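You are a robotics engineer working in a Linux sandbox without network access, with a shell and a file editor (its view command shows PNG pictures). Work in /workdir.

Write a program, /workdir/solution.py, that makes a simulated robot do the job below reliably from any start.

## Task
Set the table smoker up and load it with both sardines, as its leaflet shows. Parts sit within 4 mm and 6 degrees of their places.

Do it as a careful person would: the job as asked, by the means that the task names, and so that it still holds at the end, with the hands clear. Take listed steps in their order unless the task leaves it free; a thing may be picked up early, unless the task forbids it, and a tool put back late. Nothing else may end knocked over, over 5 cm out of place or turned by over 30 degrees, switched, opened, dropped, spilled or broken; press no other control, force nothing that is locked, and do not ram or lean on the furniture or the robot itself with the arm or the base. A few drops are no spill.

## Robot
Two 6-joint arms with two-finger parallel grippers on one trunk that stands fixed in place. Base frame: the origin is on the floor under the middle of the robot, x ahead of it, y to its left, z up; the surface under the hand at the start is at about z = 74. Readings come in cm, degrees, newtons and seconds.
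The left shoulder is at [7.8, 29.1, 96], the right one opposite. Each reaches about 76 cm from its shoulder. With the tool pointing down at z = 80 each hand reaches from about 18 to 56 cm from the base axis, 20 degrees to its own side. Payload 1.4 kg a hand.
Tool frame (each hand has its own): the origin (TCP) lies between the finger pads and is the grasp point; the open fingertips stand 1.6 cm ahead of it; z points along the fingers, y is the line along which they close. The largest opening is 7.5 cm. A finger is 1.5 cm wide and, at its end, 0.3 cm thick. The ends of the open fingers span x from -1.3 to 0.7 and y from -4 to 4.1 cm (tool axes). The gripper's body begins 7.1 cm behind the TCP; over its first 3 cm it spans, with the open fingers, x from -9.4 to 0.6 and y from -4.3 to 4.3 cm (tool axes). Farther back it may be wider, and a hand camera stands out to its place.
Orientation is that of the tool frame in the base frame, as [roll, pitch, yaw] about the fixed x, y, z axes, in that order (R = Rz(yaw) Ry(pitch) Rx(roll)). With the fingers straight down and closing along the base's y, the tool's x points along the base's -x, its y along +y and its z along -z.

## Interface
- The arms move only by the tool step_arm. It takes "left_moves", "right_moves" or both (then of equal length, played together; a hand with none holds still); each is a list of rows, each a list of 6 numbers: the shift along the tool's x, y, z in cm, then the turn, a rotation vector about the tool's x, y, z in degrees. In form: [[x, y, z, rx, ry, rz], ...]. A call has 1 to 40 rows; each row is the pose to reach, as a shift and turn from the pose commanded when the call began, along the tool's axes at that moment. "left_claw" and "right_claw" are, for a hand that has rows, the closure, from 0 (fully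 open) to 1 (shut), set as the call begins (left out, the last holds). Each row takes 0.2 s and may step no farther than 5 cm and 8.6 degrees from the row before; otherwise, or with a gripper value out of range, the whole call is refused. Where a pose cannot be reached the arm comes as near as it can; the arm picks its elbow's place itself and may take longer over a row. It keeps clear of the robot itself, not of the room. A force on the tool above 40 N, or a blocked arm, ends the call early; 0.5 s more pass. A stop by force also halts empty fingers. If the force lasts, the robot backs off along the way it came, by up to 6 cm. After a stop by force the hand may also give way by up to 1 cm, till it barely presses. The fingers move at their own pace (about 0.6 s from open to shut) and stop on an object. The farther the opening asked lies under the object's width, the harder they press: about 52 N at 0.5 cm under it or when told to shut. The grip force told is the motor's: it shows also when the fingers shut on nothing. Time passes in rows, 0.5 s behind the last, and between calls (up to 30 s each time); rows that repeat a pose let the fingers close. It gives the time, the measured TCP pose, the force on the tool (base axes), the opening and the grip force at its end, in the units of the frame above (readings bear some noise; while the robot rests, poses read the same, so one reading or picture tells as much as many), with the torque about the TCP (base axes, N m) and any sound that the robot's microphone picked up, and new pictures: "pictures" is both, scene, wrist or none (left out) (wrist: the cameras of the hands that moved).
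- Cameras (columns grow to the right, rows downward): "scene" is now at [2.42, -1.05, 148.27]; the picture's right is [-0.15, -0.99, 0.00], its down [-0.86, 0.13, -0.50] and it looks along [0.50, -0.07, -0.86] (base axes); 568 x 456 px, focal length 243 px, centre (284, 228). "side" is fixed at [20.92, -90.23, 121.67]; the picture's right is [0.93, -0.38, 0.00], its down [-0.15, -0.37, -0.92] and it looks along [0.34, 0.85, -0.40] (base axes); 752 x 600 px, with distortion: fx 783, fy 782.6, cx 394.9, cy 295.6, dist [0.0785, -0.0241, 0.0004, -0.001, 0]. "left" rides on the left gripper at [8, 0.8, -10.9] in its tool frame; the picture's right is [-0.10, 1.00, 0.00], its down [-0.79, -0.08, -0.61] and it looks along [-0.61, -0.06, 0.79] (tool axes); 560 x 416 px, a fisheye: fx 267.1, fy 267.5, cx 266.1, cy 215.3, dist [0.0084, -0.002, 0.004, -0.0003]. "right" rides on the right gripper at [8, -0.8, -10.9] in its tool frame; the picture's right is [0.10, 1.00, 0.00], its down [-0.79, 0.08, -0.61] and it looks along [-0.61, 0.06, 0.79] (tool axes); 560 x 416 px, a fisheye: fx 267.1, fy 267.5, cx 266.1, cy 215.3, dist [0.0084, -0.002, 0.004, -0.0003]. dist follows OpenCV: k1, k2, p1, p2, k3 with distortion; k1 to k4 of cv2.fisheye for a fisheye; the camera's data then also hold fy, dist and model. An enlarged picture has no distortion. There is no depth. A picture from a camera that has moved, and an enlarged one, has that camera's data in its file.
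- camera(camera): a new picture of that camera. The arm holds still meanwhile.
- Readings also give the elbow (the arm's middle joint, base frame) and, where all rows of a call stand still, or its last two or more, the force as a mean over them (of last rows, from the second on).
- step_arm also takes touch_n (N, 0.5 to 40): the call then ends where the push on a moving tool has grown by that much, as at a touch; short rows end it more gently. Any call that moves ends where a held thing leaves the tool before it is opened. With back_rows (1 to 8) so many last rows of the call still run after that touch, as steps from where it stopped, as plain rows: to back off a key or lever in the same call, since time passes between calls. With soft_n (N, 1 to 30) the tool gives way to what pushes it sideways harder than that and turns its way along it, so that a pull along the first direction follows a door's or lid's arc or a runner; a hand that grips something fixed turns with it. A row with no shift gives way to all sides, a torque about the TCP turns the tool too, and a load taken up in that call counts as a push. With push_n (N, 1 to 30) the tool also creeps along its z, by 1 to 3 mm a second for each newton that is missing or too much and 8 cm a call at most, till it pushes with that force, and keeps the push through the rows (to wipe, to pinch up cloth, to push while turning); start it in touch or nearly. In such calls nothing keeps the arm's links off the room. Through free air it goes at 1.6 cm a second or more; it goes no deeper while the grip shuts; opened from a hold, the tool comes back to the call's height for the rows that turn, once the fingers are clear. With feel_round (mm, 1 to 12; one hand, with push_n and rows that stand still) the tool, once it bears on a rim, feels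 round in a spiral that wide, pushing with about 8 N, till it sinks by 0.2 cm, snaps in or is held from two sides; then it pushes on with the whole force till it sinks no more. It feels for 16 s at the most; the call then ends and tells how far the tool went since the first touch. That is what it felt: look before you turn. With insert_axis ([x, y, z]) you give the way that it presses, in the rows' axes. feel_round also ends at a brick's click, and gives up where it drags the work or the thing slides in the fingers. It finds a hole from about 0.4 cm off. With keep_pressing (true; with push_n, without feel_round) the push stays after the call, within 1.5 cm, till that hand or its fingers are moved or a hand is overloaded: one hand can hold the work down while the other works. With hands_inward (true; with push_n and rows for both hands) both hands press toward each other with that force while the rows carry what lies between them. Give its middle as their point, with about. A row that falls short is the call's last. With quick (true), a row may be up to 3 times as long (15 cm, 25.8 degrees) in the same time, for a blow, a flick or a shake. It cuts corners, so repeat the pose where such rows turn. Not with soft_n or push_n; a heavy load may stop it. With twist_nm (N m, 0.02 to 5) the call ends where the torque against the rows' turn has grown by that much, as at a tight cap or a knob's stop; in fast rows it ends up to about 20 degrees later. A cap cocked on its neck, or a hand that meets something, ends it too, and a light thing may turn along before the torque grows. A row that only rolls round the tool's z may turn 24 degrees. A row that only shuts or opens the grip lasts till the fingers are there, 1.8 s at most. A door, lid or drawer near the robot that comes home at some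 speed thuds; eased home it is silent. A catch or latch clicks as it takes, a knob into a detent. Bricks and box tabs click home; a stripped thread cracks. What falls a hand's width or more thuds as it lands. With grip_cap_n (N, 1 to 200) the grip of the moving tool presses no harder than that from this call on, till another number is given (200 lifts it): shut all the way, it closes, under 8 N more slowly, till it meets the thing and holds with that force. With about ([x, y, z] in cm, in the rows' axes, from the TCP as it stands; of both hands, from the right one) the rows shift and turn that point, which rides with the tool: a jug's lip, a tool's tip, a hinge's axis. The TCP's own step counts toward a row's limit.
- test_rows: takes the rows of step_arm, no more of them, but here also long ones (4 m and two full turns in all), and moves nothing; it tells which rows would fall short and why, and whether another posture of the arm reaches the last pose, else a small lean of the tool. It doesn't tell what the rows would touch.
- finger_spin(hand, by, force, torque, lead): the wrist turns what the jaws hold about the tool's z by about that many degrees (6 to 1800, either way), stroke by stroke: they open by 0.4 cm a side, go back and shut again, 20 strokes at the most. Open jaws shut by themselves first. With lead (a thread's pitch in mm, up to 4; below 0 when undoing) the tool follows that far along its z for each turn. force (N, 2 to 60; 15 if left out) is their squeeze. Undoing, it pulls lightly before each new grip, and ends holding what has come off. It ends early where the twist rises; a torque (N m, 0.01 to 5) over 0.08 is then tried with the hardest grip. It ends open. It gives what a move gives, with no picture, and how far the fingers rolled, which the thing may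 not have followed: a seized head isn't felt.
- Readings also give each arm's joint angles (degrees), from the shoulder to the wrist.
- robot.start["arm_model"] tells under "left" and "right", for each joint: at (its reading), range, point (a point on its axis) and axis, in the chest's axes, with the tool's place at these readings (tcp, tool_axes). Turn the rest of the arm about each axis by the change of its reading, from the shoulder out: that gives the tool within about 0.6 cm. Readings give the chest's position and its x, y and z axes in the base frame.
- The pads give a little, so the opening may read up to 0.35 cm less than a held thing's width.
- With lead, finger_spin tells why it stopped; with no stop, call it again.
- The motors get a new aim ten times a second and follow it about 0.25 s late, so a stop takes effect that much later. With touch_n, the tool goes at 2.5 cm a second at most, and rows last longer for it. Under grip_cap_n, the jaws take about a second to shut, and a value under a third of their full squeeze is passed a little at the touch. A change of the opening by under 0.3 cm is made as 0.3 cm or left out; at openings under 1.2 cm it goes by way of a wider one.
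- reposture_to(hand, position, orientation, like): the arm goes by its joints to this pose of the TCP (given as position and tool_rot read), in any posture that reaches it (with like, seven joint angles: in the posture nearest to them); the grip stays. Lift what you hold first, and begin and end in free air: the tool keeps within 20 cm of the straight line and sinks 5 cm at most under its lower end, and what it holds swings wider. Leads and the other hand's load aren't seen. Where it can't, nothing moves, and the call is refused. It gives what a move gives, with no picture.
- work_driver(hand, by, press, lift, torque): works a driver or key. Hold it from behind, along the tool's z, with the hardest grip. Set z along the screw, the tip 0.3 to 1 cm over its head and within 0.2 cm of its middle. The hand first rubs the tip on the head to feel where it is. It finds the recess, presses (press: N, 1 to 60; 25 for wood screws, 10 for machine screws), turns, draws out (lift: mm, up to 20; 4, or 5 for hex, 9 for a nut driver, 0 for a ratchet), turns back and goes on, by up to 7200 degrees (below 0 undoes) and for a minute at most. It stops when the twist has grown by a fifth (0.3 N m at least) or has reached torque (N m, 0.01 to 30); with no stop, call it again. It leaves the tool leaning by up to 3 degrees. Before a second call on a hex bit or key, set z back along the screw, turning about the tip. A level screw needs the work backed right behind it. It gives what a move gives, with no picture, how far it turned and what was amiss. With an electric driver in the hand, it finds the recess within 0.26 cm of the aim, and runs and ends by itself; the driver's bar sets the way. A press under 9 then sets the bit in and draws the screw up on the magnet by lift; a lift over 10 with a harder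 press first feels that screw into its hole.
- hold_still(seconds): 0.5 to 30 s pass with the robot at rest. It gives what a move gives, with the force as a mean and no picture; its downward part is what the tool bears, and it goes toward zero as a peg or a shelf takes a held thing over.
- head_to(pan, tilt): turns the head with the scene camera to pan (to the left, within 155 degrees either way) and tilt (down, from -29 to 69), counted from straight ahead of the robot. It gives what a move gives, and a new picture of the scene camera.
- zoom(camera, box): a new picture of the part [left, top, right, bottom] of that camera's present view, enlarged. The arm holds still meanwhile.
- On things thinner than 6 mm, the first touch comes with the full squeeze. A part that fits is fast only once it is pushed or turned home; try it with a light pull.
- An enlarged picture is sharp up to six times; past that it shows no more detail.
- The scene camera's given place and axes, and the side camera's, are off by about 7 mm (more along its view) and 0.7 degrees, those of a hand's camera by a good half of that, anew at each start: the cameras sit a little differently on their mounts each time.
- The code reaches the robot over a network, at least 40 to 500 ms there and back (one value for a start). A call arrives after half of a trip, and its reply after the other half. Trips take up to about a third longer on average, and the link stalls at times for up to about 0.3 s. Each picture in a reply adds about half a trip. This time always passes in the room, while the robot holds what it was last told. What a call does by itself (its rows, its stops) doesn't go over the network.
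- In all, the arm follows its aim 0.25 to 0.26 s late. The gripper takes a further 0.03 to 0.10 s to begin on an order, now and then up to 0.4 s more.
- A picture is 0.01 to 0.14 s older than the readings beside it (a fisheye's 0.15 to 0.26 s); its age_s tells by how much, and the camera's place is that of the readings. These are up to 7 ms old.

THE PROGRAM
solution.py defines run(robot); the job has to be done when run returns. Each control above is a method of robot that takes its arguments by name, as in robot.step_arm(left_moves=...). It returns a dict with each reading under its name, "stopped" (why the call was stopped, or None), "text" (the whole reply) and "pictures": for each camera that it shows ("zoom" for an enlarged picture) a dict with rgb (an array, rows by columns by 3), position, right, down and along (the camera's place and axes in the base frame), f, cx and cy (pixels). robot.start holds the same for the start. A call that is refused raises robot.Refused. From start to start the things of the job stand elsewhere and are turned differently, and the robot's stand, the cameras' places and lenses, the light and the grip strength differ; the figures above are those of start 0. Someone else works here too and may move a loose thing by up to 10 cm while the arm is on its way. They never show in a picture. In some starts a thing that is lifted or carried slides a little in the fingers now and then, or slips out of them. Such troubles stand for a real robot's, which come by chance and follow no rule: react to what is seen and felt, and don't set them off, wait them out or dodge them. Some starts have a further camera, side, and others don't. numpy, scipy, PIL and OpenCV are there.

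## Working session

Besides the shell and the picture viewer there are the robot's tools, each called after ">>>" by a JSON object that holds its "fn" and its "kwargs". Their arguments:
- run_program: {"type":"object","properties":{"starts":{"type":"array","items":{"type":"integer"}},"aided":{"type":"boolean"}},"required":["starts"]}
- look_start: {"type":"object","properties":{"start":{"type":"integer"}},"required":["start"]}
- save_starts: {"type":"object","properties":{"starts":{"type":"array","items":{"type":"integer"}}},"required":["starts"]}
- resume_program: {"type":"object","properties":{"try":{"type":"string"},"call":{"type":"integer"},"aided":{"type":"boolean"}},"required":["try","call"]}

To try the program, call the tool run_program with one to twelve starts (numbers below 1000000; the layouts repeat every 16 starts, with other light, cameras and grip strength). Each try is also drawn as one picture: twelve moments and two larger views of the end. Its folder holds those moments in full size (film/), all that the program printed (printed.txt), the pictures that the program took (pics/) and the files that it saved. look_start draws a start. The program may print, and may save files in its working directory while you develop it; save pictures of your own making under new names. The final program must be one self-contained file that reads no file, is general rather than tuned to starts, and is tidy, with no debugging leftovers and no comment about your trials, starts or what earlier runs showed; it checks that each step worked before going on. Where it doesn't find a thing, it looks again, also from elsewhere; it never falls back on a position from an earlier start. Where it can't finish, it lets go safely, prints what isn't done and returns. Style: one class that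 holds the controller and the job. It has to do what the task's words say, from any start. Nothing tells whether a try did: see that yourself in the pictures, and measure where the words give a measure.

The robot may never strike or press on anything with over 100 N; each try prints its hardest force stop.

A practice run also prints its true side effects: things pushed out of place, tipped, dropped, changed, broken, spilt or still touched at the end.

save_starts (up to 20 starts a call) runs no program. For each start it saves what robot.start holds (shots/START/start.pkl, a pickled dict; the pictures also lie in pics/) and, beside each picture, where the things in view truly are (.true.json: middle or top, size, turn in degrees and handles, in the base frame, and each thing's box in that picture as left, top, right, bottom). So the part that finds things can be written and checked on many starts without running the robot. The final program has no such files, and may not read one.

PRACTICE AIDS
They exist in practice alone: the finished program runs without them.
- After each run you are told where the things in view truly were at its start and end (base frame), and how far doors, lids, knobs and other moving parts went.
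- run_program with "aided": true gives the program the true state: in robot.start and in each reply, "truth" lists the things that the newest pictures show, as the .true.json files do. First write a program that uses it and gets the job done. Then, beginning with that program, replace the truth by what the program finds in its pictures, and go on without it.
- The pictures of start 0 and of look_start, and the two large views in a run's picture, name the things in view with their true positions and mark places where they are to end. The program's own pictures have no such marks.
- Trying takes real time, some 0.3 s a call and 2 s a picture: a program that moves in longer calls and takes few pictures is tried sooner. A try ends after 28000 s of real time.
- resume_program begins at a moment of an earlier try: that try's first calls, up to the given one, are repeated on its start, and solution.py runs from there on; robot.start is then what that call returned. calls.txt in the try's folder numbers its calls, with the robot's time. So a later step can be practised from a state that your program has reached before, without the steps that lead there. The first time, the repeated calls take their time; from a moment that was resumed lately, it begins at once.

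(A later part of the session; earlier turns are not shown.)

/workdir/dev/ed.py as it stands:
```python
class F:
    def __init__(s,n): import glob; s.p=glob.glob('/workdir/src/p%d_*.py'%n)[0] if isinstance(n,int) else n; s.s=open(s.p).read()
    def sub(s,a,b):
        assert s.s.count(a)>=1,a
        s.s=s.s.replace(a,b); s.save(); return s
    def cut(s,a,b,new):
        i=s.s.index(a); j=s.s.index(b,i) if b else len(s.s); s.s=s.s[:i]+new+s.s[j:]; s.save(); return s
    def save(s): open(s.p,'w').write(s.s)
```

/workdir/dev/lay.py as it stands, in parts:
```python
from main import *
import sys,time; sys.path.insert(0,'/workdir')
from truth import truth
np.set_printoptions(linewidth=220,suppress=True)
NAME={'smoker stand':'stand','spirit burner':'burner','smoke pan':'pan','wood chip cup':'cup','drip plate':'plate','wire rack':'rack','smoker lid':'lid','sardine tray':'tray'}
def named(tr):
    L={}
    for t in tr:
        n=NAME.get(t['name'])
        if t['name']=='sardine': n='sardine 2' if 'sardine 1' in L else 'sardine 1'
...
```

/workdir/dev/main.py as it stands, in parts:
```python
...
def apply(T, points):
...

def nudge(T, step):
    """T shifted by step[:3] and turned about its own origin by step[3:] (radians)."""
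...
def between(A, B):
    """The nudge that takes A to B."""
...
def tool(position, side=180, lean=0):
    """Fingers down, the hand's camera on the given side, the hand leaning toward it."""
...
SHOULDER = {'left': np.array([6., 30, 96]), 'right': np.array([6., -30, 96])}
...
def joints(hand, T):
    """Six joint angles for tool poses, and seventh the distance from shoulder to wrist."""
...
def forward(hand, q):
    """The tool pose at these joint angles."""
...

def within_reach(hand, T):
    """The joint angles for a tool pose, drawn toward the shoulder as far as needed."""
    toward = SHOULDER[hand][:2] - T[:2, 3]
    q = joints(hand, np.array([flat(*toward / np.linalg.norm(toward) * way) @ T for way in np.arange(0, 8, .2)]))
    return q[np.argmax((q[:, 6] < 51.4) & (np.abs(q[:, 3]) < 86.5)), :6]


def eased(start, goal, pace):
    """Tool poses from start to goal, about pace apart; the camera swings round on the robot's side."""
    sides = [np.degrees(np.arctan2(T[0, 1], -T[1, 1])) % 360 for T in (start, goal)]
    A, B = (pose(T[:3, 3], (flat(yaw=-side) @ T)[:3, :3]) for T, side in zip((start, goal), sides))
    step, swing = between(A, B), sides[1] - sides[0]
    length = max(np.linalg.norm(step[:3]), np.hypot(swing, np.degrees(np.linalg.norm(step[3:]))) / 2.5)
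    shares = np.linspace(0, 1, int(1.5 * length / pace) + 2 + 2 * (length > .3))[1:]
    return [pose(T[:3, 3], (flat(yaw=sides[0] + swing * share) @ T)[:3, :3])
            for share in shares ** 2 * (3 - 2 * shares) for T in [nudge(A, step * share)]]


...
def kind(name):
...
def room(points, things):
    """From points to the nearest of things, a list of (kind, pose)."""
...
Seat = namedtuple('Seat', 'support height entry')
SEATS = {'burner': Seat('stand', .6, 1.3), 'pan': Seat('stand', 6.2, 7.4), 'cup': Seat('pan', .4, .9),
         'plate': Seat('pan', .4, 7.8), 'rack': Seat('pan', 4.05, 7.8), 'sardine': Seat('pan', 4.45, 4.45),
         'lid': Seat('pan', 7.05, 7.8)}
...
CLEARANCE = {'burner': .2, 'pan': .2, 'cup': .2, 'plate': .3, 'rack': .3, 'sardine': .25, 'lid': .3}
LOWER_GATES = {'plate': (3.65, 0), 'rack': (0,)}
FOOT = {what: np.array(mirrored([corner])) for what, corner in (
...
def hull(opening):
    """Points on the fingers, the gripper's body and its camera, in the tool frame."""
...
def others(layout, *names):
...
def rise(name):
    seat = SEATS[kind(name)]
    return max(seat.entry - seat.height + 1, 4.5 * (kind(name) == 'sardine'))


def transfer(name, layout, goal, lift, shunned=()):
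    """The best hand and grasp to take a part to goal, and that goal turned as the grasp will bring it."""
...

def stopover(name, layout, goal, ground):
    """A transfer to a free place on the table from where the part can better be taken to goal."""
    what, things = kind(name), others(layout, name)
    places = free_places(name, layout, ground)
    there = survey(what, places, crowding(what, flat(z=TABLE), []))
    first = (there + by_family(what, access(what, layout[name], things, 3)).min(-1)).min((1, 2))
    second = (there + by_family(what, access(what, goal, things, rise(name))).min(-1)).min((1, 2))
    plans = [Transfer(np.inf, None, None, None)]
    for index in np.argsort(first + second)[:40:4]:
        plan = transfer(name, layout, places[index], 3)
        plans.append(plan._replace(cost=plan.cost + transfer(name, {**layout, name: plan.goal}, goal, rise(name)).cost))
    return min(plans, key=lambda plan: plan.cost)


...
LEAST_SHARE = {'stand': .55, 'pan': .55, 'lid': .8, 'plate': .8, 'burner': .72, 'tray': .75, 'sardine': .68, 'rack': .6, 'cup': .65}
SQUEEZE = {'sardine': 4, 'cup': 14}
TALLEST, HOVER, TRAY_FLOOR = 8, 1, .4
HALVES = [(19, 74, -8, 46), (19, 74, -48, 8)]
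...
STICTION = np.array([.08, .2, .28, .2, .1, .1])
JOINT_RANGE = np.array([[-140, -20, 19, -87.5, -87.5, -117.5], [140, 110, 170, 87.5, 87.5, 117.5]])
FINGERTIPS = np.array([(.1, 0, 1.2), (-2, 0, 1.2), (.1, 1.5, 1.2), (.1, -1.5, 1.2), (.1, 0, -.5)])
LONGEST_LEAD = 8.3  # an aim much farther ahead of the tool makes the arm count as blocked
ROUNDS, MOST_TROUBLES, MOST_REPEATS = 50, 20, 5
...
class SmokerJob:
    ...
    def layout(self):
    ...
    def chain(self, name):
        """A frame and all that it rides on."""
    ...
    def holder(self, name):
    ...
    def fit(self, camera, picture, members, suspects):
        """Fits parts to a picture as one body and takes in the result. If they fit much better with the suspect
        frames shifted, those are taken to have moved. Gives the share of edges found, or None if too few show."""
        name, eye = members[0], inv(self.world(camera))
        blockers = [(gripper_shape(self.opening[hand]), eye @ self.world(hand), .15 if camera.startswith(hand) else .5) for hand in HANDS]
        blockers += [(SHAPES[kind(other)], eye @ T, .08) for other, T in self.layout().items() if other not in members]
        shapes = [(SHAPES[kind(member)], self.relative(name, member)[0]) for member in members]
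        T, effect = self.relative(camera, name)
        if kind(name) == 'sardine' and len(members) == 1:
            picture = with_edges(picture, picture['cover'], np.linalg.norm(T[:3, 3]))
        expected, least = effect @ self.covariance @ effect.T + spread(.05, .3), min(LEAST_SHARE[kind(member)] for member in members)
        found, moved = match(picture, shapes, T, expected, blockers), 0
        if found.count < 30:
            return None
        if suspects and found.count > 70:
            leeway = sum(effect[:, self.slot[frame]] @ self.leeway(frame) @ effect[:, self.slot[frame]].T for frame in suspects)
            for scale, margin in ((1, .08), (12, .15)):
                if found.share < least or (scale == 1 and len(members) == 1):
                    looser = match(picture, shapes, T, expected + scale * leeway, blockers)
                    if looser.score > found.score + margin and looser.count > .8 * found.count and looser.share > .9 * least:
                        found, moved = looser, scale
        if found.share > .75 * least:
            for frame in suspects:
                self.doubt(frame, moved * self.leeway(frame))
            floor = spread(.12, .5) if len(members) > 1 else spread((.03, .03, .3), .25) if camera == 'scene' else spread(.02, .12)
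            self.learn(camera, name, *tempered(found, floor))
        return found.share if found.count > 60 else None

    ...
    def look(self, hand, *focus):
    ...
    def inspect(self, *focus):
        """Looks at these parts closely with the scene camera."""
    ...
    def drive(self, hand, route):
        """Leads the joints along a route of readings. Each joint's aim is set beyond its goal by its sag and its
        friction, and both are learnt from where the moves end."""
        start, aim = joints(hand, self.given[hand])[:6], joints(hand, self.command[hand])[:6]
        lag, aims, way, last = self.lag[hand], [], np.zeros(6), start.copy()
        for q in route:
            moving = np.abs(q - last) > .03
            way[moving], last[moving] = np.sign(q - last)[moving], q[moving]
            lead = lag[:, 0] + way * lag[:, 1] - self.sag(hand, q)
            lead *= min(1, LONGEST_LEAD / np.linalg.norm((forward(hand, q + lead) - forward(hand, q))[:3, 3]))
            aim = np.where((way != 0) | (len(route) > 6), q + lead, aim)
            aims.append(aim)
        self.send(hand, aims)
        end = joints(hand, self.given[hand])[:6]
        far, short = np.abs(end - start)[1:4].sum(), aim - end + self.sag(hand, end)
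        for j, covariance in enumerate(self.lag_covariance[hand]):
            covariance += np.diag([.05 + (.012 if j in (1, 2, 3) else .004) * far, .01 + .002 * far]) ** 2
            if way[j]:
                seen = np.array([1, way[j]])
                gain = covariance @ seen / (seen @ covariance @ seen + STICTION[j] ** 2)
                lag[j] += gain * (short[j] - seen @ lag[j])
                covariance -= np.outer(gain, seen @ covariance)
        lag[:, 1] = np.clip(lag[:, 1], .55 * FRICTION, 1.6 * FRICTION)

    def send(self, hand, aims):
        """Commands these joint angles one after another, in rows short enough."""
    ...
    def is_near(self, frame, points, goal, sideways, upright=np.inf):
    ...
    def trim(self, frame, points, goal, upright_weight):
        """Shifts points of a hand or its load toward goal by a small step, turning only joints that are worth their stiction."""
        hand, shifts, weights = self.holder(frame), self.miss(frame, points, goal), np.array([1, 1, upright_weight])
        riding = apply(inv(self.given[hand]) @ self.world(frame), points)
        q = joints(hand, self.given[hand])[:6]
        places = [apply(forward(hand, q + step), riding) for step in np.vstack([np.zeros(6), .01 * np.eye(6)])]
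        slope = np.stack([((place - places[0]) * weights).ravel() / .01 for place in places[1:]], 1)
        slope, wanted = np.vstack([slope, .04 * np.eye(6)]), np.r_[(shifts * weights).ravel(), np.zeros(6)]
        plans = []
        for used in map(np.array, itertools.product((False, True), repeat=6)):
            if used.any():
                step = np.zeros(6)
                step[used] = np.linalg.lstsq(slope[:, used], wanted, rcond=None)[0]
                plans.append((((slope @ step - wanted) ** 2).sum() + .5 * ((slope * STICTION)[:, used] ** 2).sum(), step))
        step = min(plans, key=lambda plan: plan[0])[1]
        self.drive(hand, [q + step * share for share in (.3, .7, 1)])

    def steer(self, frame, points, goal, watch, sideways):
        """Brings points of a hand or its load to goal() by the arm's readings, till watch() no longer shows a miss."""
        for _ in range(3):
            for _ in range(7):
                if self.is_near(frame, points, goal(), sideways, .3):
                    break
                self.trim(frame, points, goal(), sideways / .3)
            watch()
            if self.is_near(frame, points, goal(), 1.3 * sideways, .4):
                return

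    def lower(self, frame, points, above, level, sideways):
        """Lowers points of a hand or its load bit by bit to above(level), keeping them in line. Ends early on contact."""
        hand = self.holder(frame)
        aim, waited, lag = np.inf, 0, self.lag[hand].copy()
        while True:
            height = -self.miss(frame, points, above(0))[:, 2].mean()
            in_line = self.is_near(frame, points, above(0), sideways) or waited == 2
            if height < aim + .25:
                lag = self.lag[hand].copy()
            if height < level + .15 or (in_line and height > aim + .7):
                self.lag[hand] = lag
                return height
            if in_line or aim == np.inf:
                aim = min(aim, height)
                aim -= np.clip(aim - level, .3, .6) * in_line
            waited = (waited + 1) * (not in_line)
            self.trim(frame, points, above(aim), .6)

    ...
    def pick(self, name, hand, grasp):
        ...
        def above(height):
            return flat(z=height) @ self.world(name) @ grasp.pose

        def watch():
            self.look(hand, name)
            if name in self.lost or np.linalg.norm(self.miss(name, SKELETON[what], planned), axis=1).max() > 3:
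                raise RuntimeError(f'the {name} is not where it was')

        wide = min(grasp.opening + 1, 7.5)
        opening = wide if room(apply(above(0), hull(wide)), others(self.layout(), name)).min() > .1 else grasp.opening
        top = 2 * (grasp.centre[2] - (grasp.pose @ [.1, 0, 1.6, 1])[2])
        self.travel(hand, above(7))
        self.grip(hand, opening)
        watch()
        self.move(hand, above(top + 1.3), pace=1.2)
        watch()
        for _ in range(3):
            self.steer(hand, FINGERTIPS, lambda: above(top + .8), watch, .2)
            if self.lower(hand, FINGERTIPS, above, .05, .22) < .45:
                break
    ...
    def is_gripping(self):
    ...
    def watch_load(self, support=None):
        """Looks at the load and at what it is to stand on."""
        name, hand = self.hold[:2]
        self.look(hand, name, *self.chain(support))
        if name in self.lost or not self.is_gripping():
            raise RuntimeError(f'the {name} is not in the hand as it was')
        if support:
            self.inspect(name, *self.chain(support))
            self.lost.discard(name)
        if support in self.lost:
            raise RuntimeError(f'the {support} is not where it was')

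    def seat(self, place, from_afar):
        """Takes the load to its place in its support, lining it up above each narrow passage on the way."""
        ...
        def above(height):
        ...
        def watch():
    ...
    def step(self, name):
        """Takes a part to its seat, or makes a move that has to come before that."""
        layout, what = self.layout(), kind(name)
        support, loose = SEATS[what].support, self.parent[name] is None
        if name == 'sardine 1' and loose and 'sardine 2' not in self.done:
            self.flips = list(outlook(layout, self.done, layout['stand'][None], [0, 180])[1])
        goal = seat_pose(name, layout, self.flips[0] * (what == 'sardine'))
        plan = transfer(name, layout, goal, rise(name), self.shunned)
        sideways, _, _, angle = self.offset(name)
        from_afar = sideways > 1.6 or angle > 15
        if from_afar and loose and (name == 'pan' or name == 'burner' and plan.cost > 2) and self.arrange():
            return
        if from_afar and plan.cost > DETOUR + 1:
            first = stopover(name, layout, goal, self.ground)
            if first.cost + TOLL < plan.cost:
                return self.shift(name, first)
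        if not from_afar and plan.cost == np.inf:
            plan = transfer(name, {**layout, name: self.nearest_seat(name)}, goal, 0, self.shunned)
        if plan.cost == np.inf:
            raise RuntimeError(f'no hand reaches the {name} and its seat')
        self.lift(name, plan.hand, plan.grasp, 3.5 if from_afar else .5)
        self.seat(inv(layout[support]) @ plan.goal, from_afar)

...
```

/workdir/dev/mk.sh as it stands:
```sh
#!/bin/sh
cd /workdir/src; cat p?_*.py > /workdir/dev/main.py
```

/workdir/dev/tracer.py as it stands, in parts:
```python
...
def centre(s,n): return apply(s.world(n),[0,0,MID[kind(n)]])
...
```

View /workdir/v/a.png

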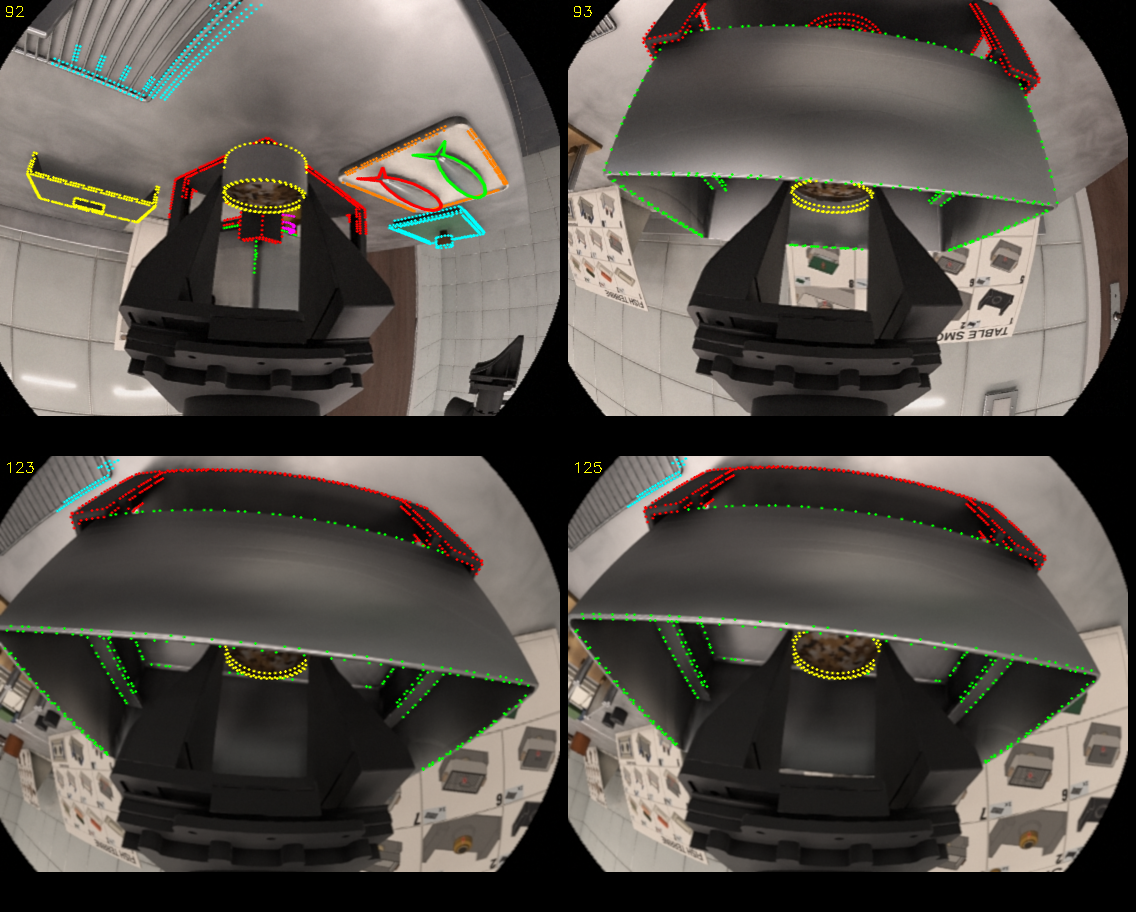

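```bash
cd /workdir/runs/014_start43; grep -n -i -B3 "blocked" calls.txt | cut -c1-200 | head -30; sed -n '222,252p' trace.txt | cut -c1-150; sed -n '312,322p' trace.txt | cut -c1-150; grep "^[A-Z]" trace.txt | cut -c1-110 | head -60
```

```text
      -> [.00 .00] side 0.05 z[-.02 .07]
   #76 r pan*81 [.07 .01 -.03][0.0 -0.1 -0.0] 
 steer right 2 [-.08 .00] side 0.12 z[-.03 .06]
     drive r 3 dq [1.1 0.0 0.0 0.9 -3.8 -0.7] qerr [-0.1 0.0 -0.1 0.3 -0.1 -0.2] err [.05 -.10 -.04] F [8 7 -2]
      -> [-.04 .15] side 0.16 z[-.01 .03]
     drive r 3 dq [0.0 0.8 0.0 -0.9 0.4 0.3] qerr [0.1 0.9 0.2 0.0 -0.2 0.1] err [-.25 -.15 -1.12] F [-2 -3 1]
      -> [.27 .18] side 0.33 z[-1.16 -1.10]
 lower right 0.1 2 [.27 .18] side 0.33 z[-.11 -.05] F [-2 -3 1]
   #77 r pan*75 [.41 -.16 .18][0.0 0.1 0.3] 
  grip right 0.0 -> 0.28 54.9
TROUBLE the right hand was stopped: stopped in row 12 (right hand): the arm was blocked; the comma
  move r 65 dq [-61.0 -63.4 58.8 46.0 -25.7 7.2] qerr [-0.9 -0.7 3.6 -4.9 1.7 -1.2] err [.42 -.10 -1.40] F [1 -0 -2]
   #78 s   
   #79 s   
   #80 s tra*100 [.00 .00 -.00][0.0 0.0 0.0] 
PUT pan [54.0 22.0 74.0] 80
  move r 67 dq [61.6 62.7 -61.4 -45.3 24.7 -6.2] qerr [0.1 0.3 -0.2 -0.5 -0.4 0.2] err [.13 .16 -.14] F [4 2 -2]
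   #81 r pan*81 [.02 -.04 .02][0.2 -0.0 0.1] 
   #82 s panJ*87 handJ* [.11 .01 .11][0.3 1.9 -0.5] 
  move r 4 dq [-0.6 -1.0 5.9 -6.4 2.5 -0.8] qerr [0.2 0.0 1.0 -0.8 0.3 0.1] err [-.37 .04 -.52] F [10 10 -5]
   #83 r pan*84 [-.00 .15 .07][-1.4 -0.6 0.0] 
   #84 s pan*77 [-.08 .12 .03][-0.1 -0.2 -0.3] 
  move r 4 dq [-0.2 2.3 -4.0 2.3 -1.2 -0.5] qerr [-0.1 -1.4 0.4 0.1 0.3 -0.1] err [.10 .04 1.31] F [-10 -10 -4]
     drive r 3 dq [0.0 0.5 0.0 0.0 0.0 0.3] qerr [-0.0 -0.2 -1.2 0.8 0.0 -0.4] err [.24 .17 .82] F [-9 -8 -3]
      -> [-.32 -.29] side 0.47 z[.67 1.09]
     drive r 3 dq [0.0 0.6 0.0 0.4 0.0 0.2] qerr [-0.0 0.5 -0.2 0.6 0.1 -0.1] err [-.17 -.17 -.58] F [-8 -6 -4]
      -> [.29 .25] side 0.41 z[-.86 -.51]
TROUBLE the right hand was stopped: stopped in row 4 (right hand): the arm was blocked; the comman
  move r 67 dq [-60.9 -63.8 56.0 48.0 -27.3 7.3] qerr [-1.4 -1.6 3.7 -3.2 1.8 -1.4] err [-.33 -.09 -.99] F [4 -1 -3]
   #85 s   
   #86 s   
     drive r 3 dq [0.0 0.7 0.0 -0.5 0.5 0.0] qerr [0.2 -0.6 -0.6 0.1 -0.1 -0.0] err [.11 .40 1.04] F [-4 -4 2]
      -> [-.12 -.42] side 0.44 z[1.00 1.11]
     drive r 3 dq [0.0 0.8 0.0 0.7 -0.7 0.0] qerr [-0.0 -0.0 -0.3 0.4 -0.2 -0.3] err [.07 -.03 .12] F [-6 -6 2]
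      -> [-.07 .04] side 0.11 z[.07 .17]
     drive r 3 dq [0.0 0.5 0.0 -0.4 0.2 0.0] qerr [0.0 0.2 0.0 0.3 0.4 0.0] err [-.21 -.06 -.27] F [-6 -6 1]
      -> [.23 .06] side 0.24 z[-.33 -.23]
 lower right 0.1 8 [.23 .06] side 0.24 z[-.33 -.23] F [-6 -6 1]
   #99 r pan*75 [.28 .05 .24][-0.1 0.1 0.1] 
  grip right 0.0 -> 0.28 55.1
TROUBLE the right hand was stopped: stopped in row 12 (right hand): the arm was blocked; the comma
  move r 65 dq [-61.0 -63.8 58.6 45.9 -24.9 8.7] qerr [-0.7 0.3 3.5 -4.2 1.2 -1.2] err [.20 -.09 -1.70] F [-1 0 -2]
FOUND sta[61 -1]93 pan[54 24]87 lid[37 22]98 pla[61 -25]92 bur[45 -12]0 tra[44 2]96 sar[47 2]-84 sar[41 2]-84 
PICK burner right lean 40 [0.0 0.0 1.8] side 135 t=4
SEAT burner far [61.4 -0.5 74.6] strain 0.2
SEATED burner [.08 .01 .06 .00] true [-0.1 0.0 0.0 0.0 0.0] err[.03 .04 .01 -.00]
PICK plate right lean 25 [0.0 0.0 3.0] side -178 t=132
TROUBLE the plate is not where it was
PICK plate right lean 40 [0.0 0.0 3.0] side 177 t=182
PUT plate [54.0 -28.0 74.0] 180
ARRANGED [61.5 -0.7] 93 -> [61.6 -0.5] 93
PICK stand right lean 45 [0.0 0.0 0.9] side -162 t=275
ARRANGED [61.6 -0.6] 93 -> [56.6 -12.1] 18
PICK pan left lean 10 [0.0 5.7 6.6] side 87 t=360
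PUT pan [54.0 22.0 74.0] 80
PICK pan right lean 50 [-4.0 5.7 6.6] side -100 t=430
TROUBLE the right hand was stopped: stopped in row 12 (right hand): the arm was blocked; the comma
PUT pan [54.0 22.0 74.0] 80
TROUBLE the right hand was stopped: stopped in row 4 (right hand): the arm was blocked; the comman
PUT pan [54.0 22.0 74.0] 80
PICK pan right lean 50 [-4.0 5.7 6.6] side -100 t=592
TROUBLE the right hand was stopped: stopped in row 12 (right hand): the arm was blocked; the comma
PUT pan [54.0 22.0 74.0] 80
PICK pan left lean 10 [0.0 5.7 6.6] side -100 t=721
PUT pan [54.0 22.0 74.0] 80
PICK pan left lean 10 [0.0 5.7 6.6] side -100 t=799
PUT pan [54.0 22.0 74.0] 80
PICK pan left lean 10 [0.0 5.7 6.6] side -100 t=877
PUT pan [54.0 22.0 74.0] 80
PICK pan left lean 10 [0.0 5.7 6.6] side -100 t=952
PUT pan [54.0 22.0 74.0] 80
PICK pan left lean 10 [0.0 5.7 6.6] side -100 t=1030
PUT pan [54.0 22.0 74.0] 80
PICK pan right lean 50 [-4.0 5.7 6.6] side -100 t=1109
SEAT pan far [56.5 -12.1 80.2] strain 0.0
SEATED pan [.09 .00 .13 .58] true [-0.0 -0.0 -0.0 0.0 0.0] err[.09 -.00 .00 .58]
PICK cup right lean 25 [0.0 0.0 1.4] side 135 t=1286
SEAT cup far [56.6 -12.1 80.6] strain 0.0
SEATED cup [.12 .01 .06 .00] true [-0.0 -0.0 -0.0 -0.0 0.0] err[-.11 .01 -.01 .00]
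PICK plate right lean 30 [0.0 0.0 3.0] side 180 t=1377
SEAT plate far [56.7 -12.1 80.6] strain 0.0
UNSEATED plate [.33 .02 .11 .22] true [0.4 0.1 0.0 0.0 0.0] err[-.10 -.06 .02 .22]
PICK plate right lean 30 [0.0 0.0 3.0] side -162 t=1487
SEAT plate NEAR [56.6 -12.1 80.6] strain 0.0
SEATED plate [.09 .03 .12 .61] true [0.2 0.0 0.0 1.0 0.0] err[-.13 -.07 .03 -.39]
PICK rack right lean 30 [0.0 0.0 2.0] side 98 t=1556
SEAT rack far [56.6 -12.1 84.3] strain 0.0
SEATED rack [.17 .02 .19 .12] true [0.1 -0.1 -0.0 0.0 0.0] err[.11 .11 .07 -.12]
PICK sardine 1 left lean 15 [-1.2 0.0 0.9] side 96 t=1724
PUT sardine 1 [34.0 -6.0 74.0] -100
PICK sardine 1 right lean 30 [-1.2 0.0 0.9] side -100 t=1800
SEAT sardine 1 far [57.5 -14.7 84.7] strain 0.0
TROUBLE the sardine 1 is not in the hand as it was
PUT sardine 1 [34.0 -6.0 74.0] -80
FOUND sar[33 -8]-60 missing 
PICK sardine 1 right lean 30 [-1.2 0.0 0.9] side -60 t=1922
SEAT sardine 1 far [57.5 -14.7 84.7] strain 0.0
SEATED sardine 1 [.07 .00 .10 1.31] true [0.1 -2.8 -0.0 -1.0 0.0] err[.00 -.04 .07 -.31]
PICK sardine 2 right lean 30 [-1.2 0.0 0.9] side -84 t=2041
SEAT sardine 2 far [55.8 -9.5 84.6] strain 0.0
SEATED sardine 2 [.14 .00 .17 1.80] true [-0.1 2.7 -0.0 -2.0 0.0] err[-.01 .00 .03 .19]
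PICK lid right lean 40 [0.0 0.0 2.7] side -113 t=2136
```

```bash
cd /workdir; rm -rf src_bak5; cp -r src src_bak5; cd dev; cat > /tmp/e.py <<'EOF'
from ed import F
F(1).cut('def within_reach', 'def eased', '''def within_reach(hand, T):
    """The joint angles for a tool pose, leant outward a little and then drawn toward the shoulder as far as needed."""
    toward = np.r_[SHOULDER[hand][:2] - T[:2, 3], 0]
    toward /= np.linalg.norm(toward)
    steps = [np.r_[toward * max(0, .4 * (n - 4)), np.radians(min(n, 4)) * np.cross([0, 0, 1], toward)] for n in np.arange(0, 24, .5)]
    q = joints(hand, np.array([nudge(T, step) for step in steps]))
    return q[np.argmax((q[:, 6] < 51.4) & (np.abs(q[:, 3]) < 86.5)), :6]


''')
F(4).sub("'cup': Seat('pan', .4, .9)", "'cup': Seat('pan', .4, 7.8)").sub("Seat('pan', 4.45, 4.45)", "Seat('pan', 4.45, 7.8)")
F(4).sub("LOWER_GATES = {'plate': (3.65, 0), 'rack': (0,)}", "LOWER_GATES = {'cup': (.5,), 'plate': (3.65, 0), 'rack': (0,), 'sardine': (0,)}")
F(4).sub("    return max(seat.entry - seat.height + 1, 4.5 * (kind(name) == 'sardine'))", "    return seat.entry - seat.height + 1")
F(4).sub("def stopover(name, layout, goal, ground):", "def stopover(name, layout, goal, ground, shunned):")
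F(4).sub('''        plan = transfer(name, layout, places[index], 3)
        plans.append(plan._replace(cost=plan.cost + transfer(name, {**layout, name: plan.goal}, goal, rise(name)).cost))
''','''        plan = transfer(name, layout, places[index], 3, shunned)
        onward = transfer(name, {**layout, name: plan.goal}, goal, rise(name), shunned)
        plans.append(plan._replace(cost=plan.cost + onward.cost))
''')
f=F(5)
f.sub("stopover(name, layout, goal, self.ground)", "stopover(name, layout, goal, self.ground, self.shunned)")
f.sub("LONGEST_LEAD = 8.3  # an aim much farther ahead of the tool makes the arm count as blocked",
      "RESTING_LEAD, LONGEST_LEAD = 7, 8.3  # an aim much farther ahead of the tool makes the arm count as blocked")
f.sub('''            lead *= min(1, LONGEST_LEAD / np.linalg.norm((forward(hand, q + lead) - forward(hand, q))[:3, 3]))
            aim = np.where((way != 0) | (len(route) > 6), q + lead, aim)
            aims.append(aim)
        self.send(hand, aims)
''','''            length = np.linalg.norm((forward(hand, q + lead) - forward(hand, q))[:3, 3])
            aim = np.where((way != 0) | (len(route) > 6), q + lead * min(1, LONGEST_LEAD / length), aim)
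            aims.append(aim)
        self.send(hand, aims + [aim, aim - .8 * way * lag[:, 1]] * int(length > RESTING_LEAD))
''')
f.sub('''friction, and both are learnt from where the moves end."""''','''friction, and both are learnt from where the moves end. A long lead is eased off at the end; friction then holds."""''')
f.sub('''                plans.append((((slope @ step - wanted) ** 2).sum() + .5 * ((slope * STICTION)[:, used] ** 2).sum(), step))
''','''                beyond = (np.abs(np.clip(q + step, *(JOINT_RANGE + [[1.5], [-1.5]])) - q - step)[used] ** 2).sum()
                plans.append((((slope @ step - wanted) ** 2).sum() + .5 * ((slope * STICTION)[:, used] ** 2).sum() + beyond, step))
''')
f.cut('''        for _ in range(3):
            for _ in range(7):''','''            watch()
            if self.is_near(frame, points, goal(), 1.3''','''        hand = self.holder(frame)
        lag = self.lag[hand].copy()
        for _ in range(3):
            for count in range(7):
                if self.is_near(frame, points, goal(), sideways, .3):
                    break
                if count == 5 and not self.is_near(frame, points, goal(), 1, 1.2):
                    self.lag[hand] = lag
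                    raise RuntimeError(f'the {hand} hand does not get where it should')
                self.trim(frame, points, goal(), sideways / .3)
''')
f.sub("if suspects and found.count > 70:", "if suspects and found.count > 60:")
f.sub('''        top = 2 * (grasp.centre[2] - (grasp.pose @ [.1, 0, 1.6, 1])[2])
''','''        tight = [height for height in np.arange(0, 5, .2) if room(apply(above(height), hull(opening)), things).min() < .45]
        top = max([2 * (grasp.centre[2] - (grasp.pose @ [.1, 0, 1.6, 1])[2])] + tight)
''')
f.sub('''        wide = min(grasp.opening + 1, 7.5)
        opening = wide if room(apply(above(0), hull(wide)), others(self.layout(), name)).min() > .1 else grasp.opening
''','''        wide, things = min(grasp.opening + 1, 7.5), others(self.layout(), name)
        opening = wide if room(apply(above(0), hull(wide)), things).min() > .2 else grasp.opening
''')
f.sub('''        """Looks at the load and at what it is to stand on."""
        name, hand = self.hold[:2]
        self.look(hand, name, *self.chain(support))
        if name in self.lost or not self.is_gripping():
            raise RuntimeError(f'the {name} is not in the hand as it was')
        if support:
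            self.inspect(name, *self.chain(support))
            self.lost.discard(name)
''','''        """Looks at the load and at what it is to stand on. A small load, which is easily hidden, is told by its width."""
        name, hand = self.hold[:2]
        self.look(hand, name, *self.chain(support))
        if not self.is_gripping() or (name in self.lost and kind(name) not in SMALL):
            raise RuntimeError(f'the {name} is not in the hand as it was')
        if support:
            self.inspect(name, *self.chain(support))
        self.lost.discard(name)
''')
f.sub("SQUEEZE = {'sardine': 4, 'cup': 14}\n","SQUEEZE, SMALL = {'sardine': 4, 'cup': 14}, ('sardine', 'cup')\n")
EOF
python3 /tmp/e.py; sh mk.sh; export OMP_NUM_THREADS=1; python3 - <<'EOF'
from main import *
T=tool((58,20,92),180,10); q=joints('left',T); print(q)
q2=within_reach('left',T); print(q2, between(T,forward('left',q2)).round(3))
T=tool((55,20,88),180,0); q=joints('left',T); print(q)
q2=within_reach('left',T); print(q2, between(T,forward('left',q2)).round(3))
EOF
cat st2.py; cat plot.py | head -20
```

```text
[-10.58925844  68.25811462  13.74        88.168835     1.82866558
 -10.43194193  55.07240389]
[-10.56575299  61.18441964  24.83667641  84.14511496   1.82465122
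 -10.40877004] [-3.928  0.755 -0.     0.     0.    -0.   ]
[-10.5989391   73.02038956  13.74        93.23961044   0.
 -10.5989391   54.75439147]
[-10.52862933  64.07645984  29.5037035   86.41983667   0.
 -10.52862933] [-3.723  0.76   0.    -0.    -0.     0.   ]
from lay import *
def lean(g): return -round(np.degrees(np.arcsin(g.pose[2,0])))
def dry(L,tag):
    t=time.time(); ground=known_table(L); done=[]; flips=[0,180]; txt='%s (%.0f %.0f %.0f)'%(tag,*L['stand'][:2,3],heading(L['stand'])); worst=0
    for n in STEPS:
        route=[]
        if n=='pan' or n=='burner' and transfer(n,L,seat_pose(n,L),rise(n)).cost>2:
            c,route=best_slide(L,done,ground,flips); txt+=' <%.1f>'%c
            r=clearing(L,done,ground,flips,c) if c>CRAMPED else None
            if r:
                L[r[0]]=r[1].goal; c,route=best_slide(L,done,ground,flips); txt+=' ASIDE %s>%.0f %.0f %.0f <%.1f>'%(r[0],*r[1].goal[:2,3],heading(r[1].goal),c)
        while route:
            h,g,part=stroke(L,done,route,())
            if not part: txt+=' STUCK'; break
            L=with_stand_at(part[-1],L,done); route=route[len(part):]
            txt+=' [%s %s%d n%d>%.0f %.0f %.0f]'%('',h[0],lean(g),len(part),*L['stand'][:2,3],heading(L['stand']))
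        flip=0
        if kind(n)=='sardine':
            flip=outlook(L,done,L['stand'][None],flips)[1][0]; flips=[flip]
        goal=seat_pose(n,L,flip); p=transfer(n,L,goal,rise(n))
        if p.cost>DETOUR+1:
            q=stopover(n,L,goal,ground)
            if q.cost+1.5<p.cost:
                L[n]=q.goal; txt+=' {%s%d>%.0f %.0f %.0f}'%(q.hand[0],lean(q.grasp),*q.goal[:2,3],heading(q.goal)); p=transfer(n,L,goal,rise(n))
        txt+=' %s:%s%d/%.1f'%(n[:2],p.hand[0],lean(p.grasp),p.cost); L[n]=p.goal; done.append(n); worst=max(worst,p.cost)
    print(txt,'%.0fs'%(time.time()-t),flush=True)
if __name__=='__main__':
    for s in map(int,sys.argv[1:]): dry(layout(s),str(s))
from lay import *
ims=[]
for s in map(int,sys.argv[1:]):
    L=layout(s); g=known_table(L); S=6; im=np.full((60*S,104*S,3),255,np.uint8)
    P=lambda p:(int((52-p[1])*S),int((78-p[0])*S))
    x,y=np.meshgrid(78-np.arange(60*S)/S,52-np.arange(104*S)/S,indexing='ij')
    im[(np.dstack([x,y])@g[:,:2].T+g[:,2]).max(-1)<0]=230
    for n,T in L.items():
        a,b=HALF_SIZE[kind(n)]; c=apply(T,[(a,b,0),(-a,b,0),(-a,-b,0),(a,-b,0)])
        cv2.polylines(im,[np.array([P(p) for p in c])],True,(0,0,0),1); cv2.putText(im,n[:4],P(T[:2,3]),0,.4,(0,0,255),1)
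    for h in HANDS: cv2.circle(im,P(SHOULDER[h]),60*S,(255,0,0),1)
    cv2.putText(im,str(s),(5,20),0,.7,(0,0,0),2); ims.append(im)
cv2.imwrite('/workdir/v/a.png',np.vstack([np.hstack(ims[i:i+2]) for i in range(0,len(ims),2)]))Traceback (most recent call last):
  File "/tmp/e.py", line 1, in <module>
    from ed import F
ModuleNotFoundError: No module named 'ed'
```

```bash
cd /workdir/dev; export PYTHONPATH=/workdir/dev OMP_NUM_THREADS=1; python3 /tmp/e.py; sh mk.sh; sed -i 's/q=stopover(n,L,goal,ground)/q=stopover(n,L,goal,ground,())/' st2.py; python3 - <<'EOF'
from main import *
for T in (tool((58,20,92),180,10),tool((50,20,88),180,0),tool((49,20,89),180,0),tool((46,20,93),180,0)):
    q=joints('left',T); print(q.round(1))
    q2=within_reach('left',T); print(q2.round(1), between(T,forward('left',q2)).round(3))
EOF
python3 st2.py 8 10 12 2>&1 | cut -c1-330
```

```text
Traceback (most recent call last):
  File "/workdir/dev/st2.py", line 1, in <module>
    from lay import *
  File "/workdir/dev/lay.py", line 1, in <module>
    from main import *
  File "/workdir/dev/main.py", line 6, in <module>
    import cv2
ModuleNotFoundError: No module named 'cv2'Traceback (most recent call last):
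  File "<stdin>", line 1, in <module>
  File "/workdir/dev/main.py", line 6, in <module>
    import cv2
ModuleNotFoundError: No module named 'cv2'
```

```bash
cd /workdir/dev; echo $PYTHONPATH; export OMP_NUM_THREADS=1; python3 - <<'EOF'
from main import *
for T in (tool((58,20,92),180,10),tool((50,20,88),180,0),tool((49,20,89),180,0),tool((46,20,93),180,0)):
    q=joints('left',T); print(q.round(1))
    q2=within_reach('left',T); print(q2.round(1), between(T,forward('left',q2)).round(3))
EOF
python3 st2.py 8 10 12 2>&1 | cut -c1-330
```

```text
[-10.6  68.3  13.7  88.2   1.8 -10.4  55.1]
[-10.6  60.   27.2  79.    1.8 -10.4] [-2.357  0.453  0.    -0.013 -0.069  0.   ]
[-11.7  57.7  41.8  80.5   0.  -11.7  50.1]
[-11.7  57.7  41.8  80.5   0.  -11.7] [ 0.  0.  0. -0. -0.  0.]
[-11.9  53.8  46.8  79.4   0.  -11.9  49.5]
[-11.9  53.8  46.8  79.4   0.  -11.9] [-0.  0.  0.  0.  0.  0.]
[-12.7  44.2  54.8  81.    0.  -12.7  48.3]
[-12.7  44.2  54.8  81.    0.  -12.7] [ 0.  0.  0. -0. -0.  0.]
8 (51 4 -94) bu:l20/0.1 <4.6> [ l20 n2>47 4 -94] pa:l10/0.0 cu:r35/0.9 pl:r40/1.0 ra:r35/0.9 sa:l30/1.1 sa:l15/0.1 li:l20/0.2 9s
10 (60 -7 -91) bu:r35/0.7 <7.8> [ r35 n6>54 -17 -16] {l30>56 4 -100} pa:r35/0.9 cu:r25/0.4 pl:r25/0.4 ra:r25/0.3 sa:r25/0.3 sa:r30/0.5 li:r35/0.8 15s
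12 (55 -6 -99) bu:r25/0.3 <6.3> [ r25 n3>50 -11 -99] pa:l45/1.4 cu:r20/0.1 pl:r30/1.3 ra:r20/0.3 sa:r30/0.7 sa:r15/0.1 li:r40/1.0 9s
```

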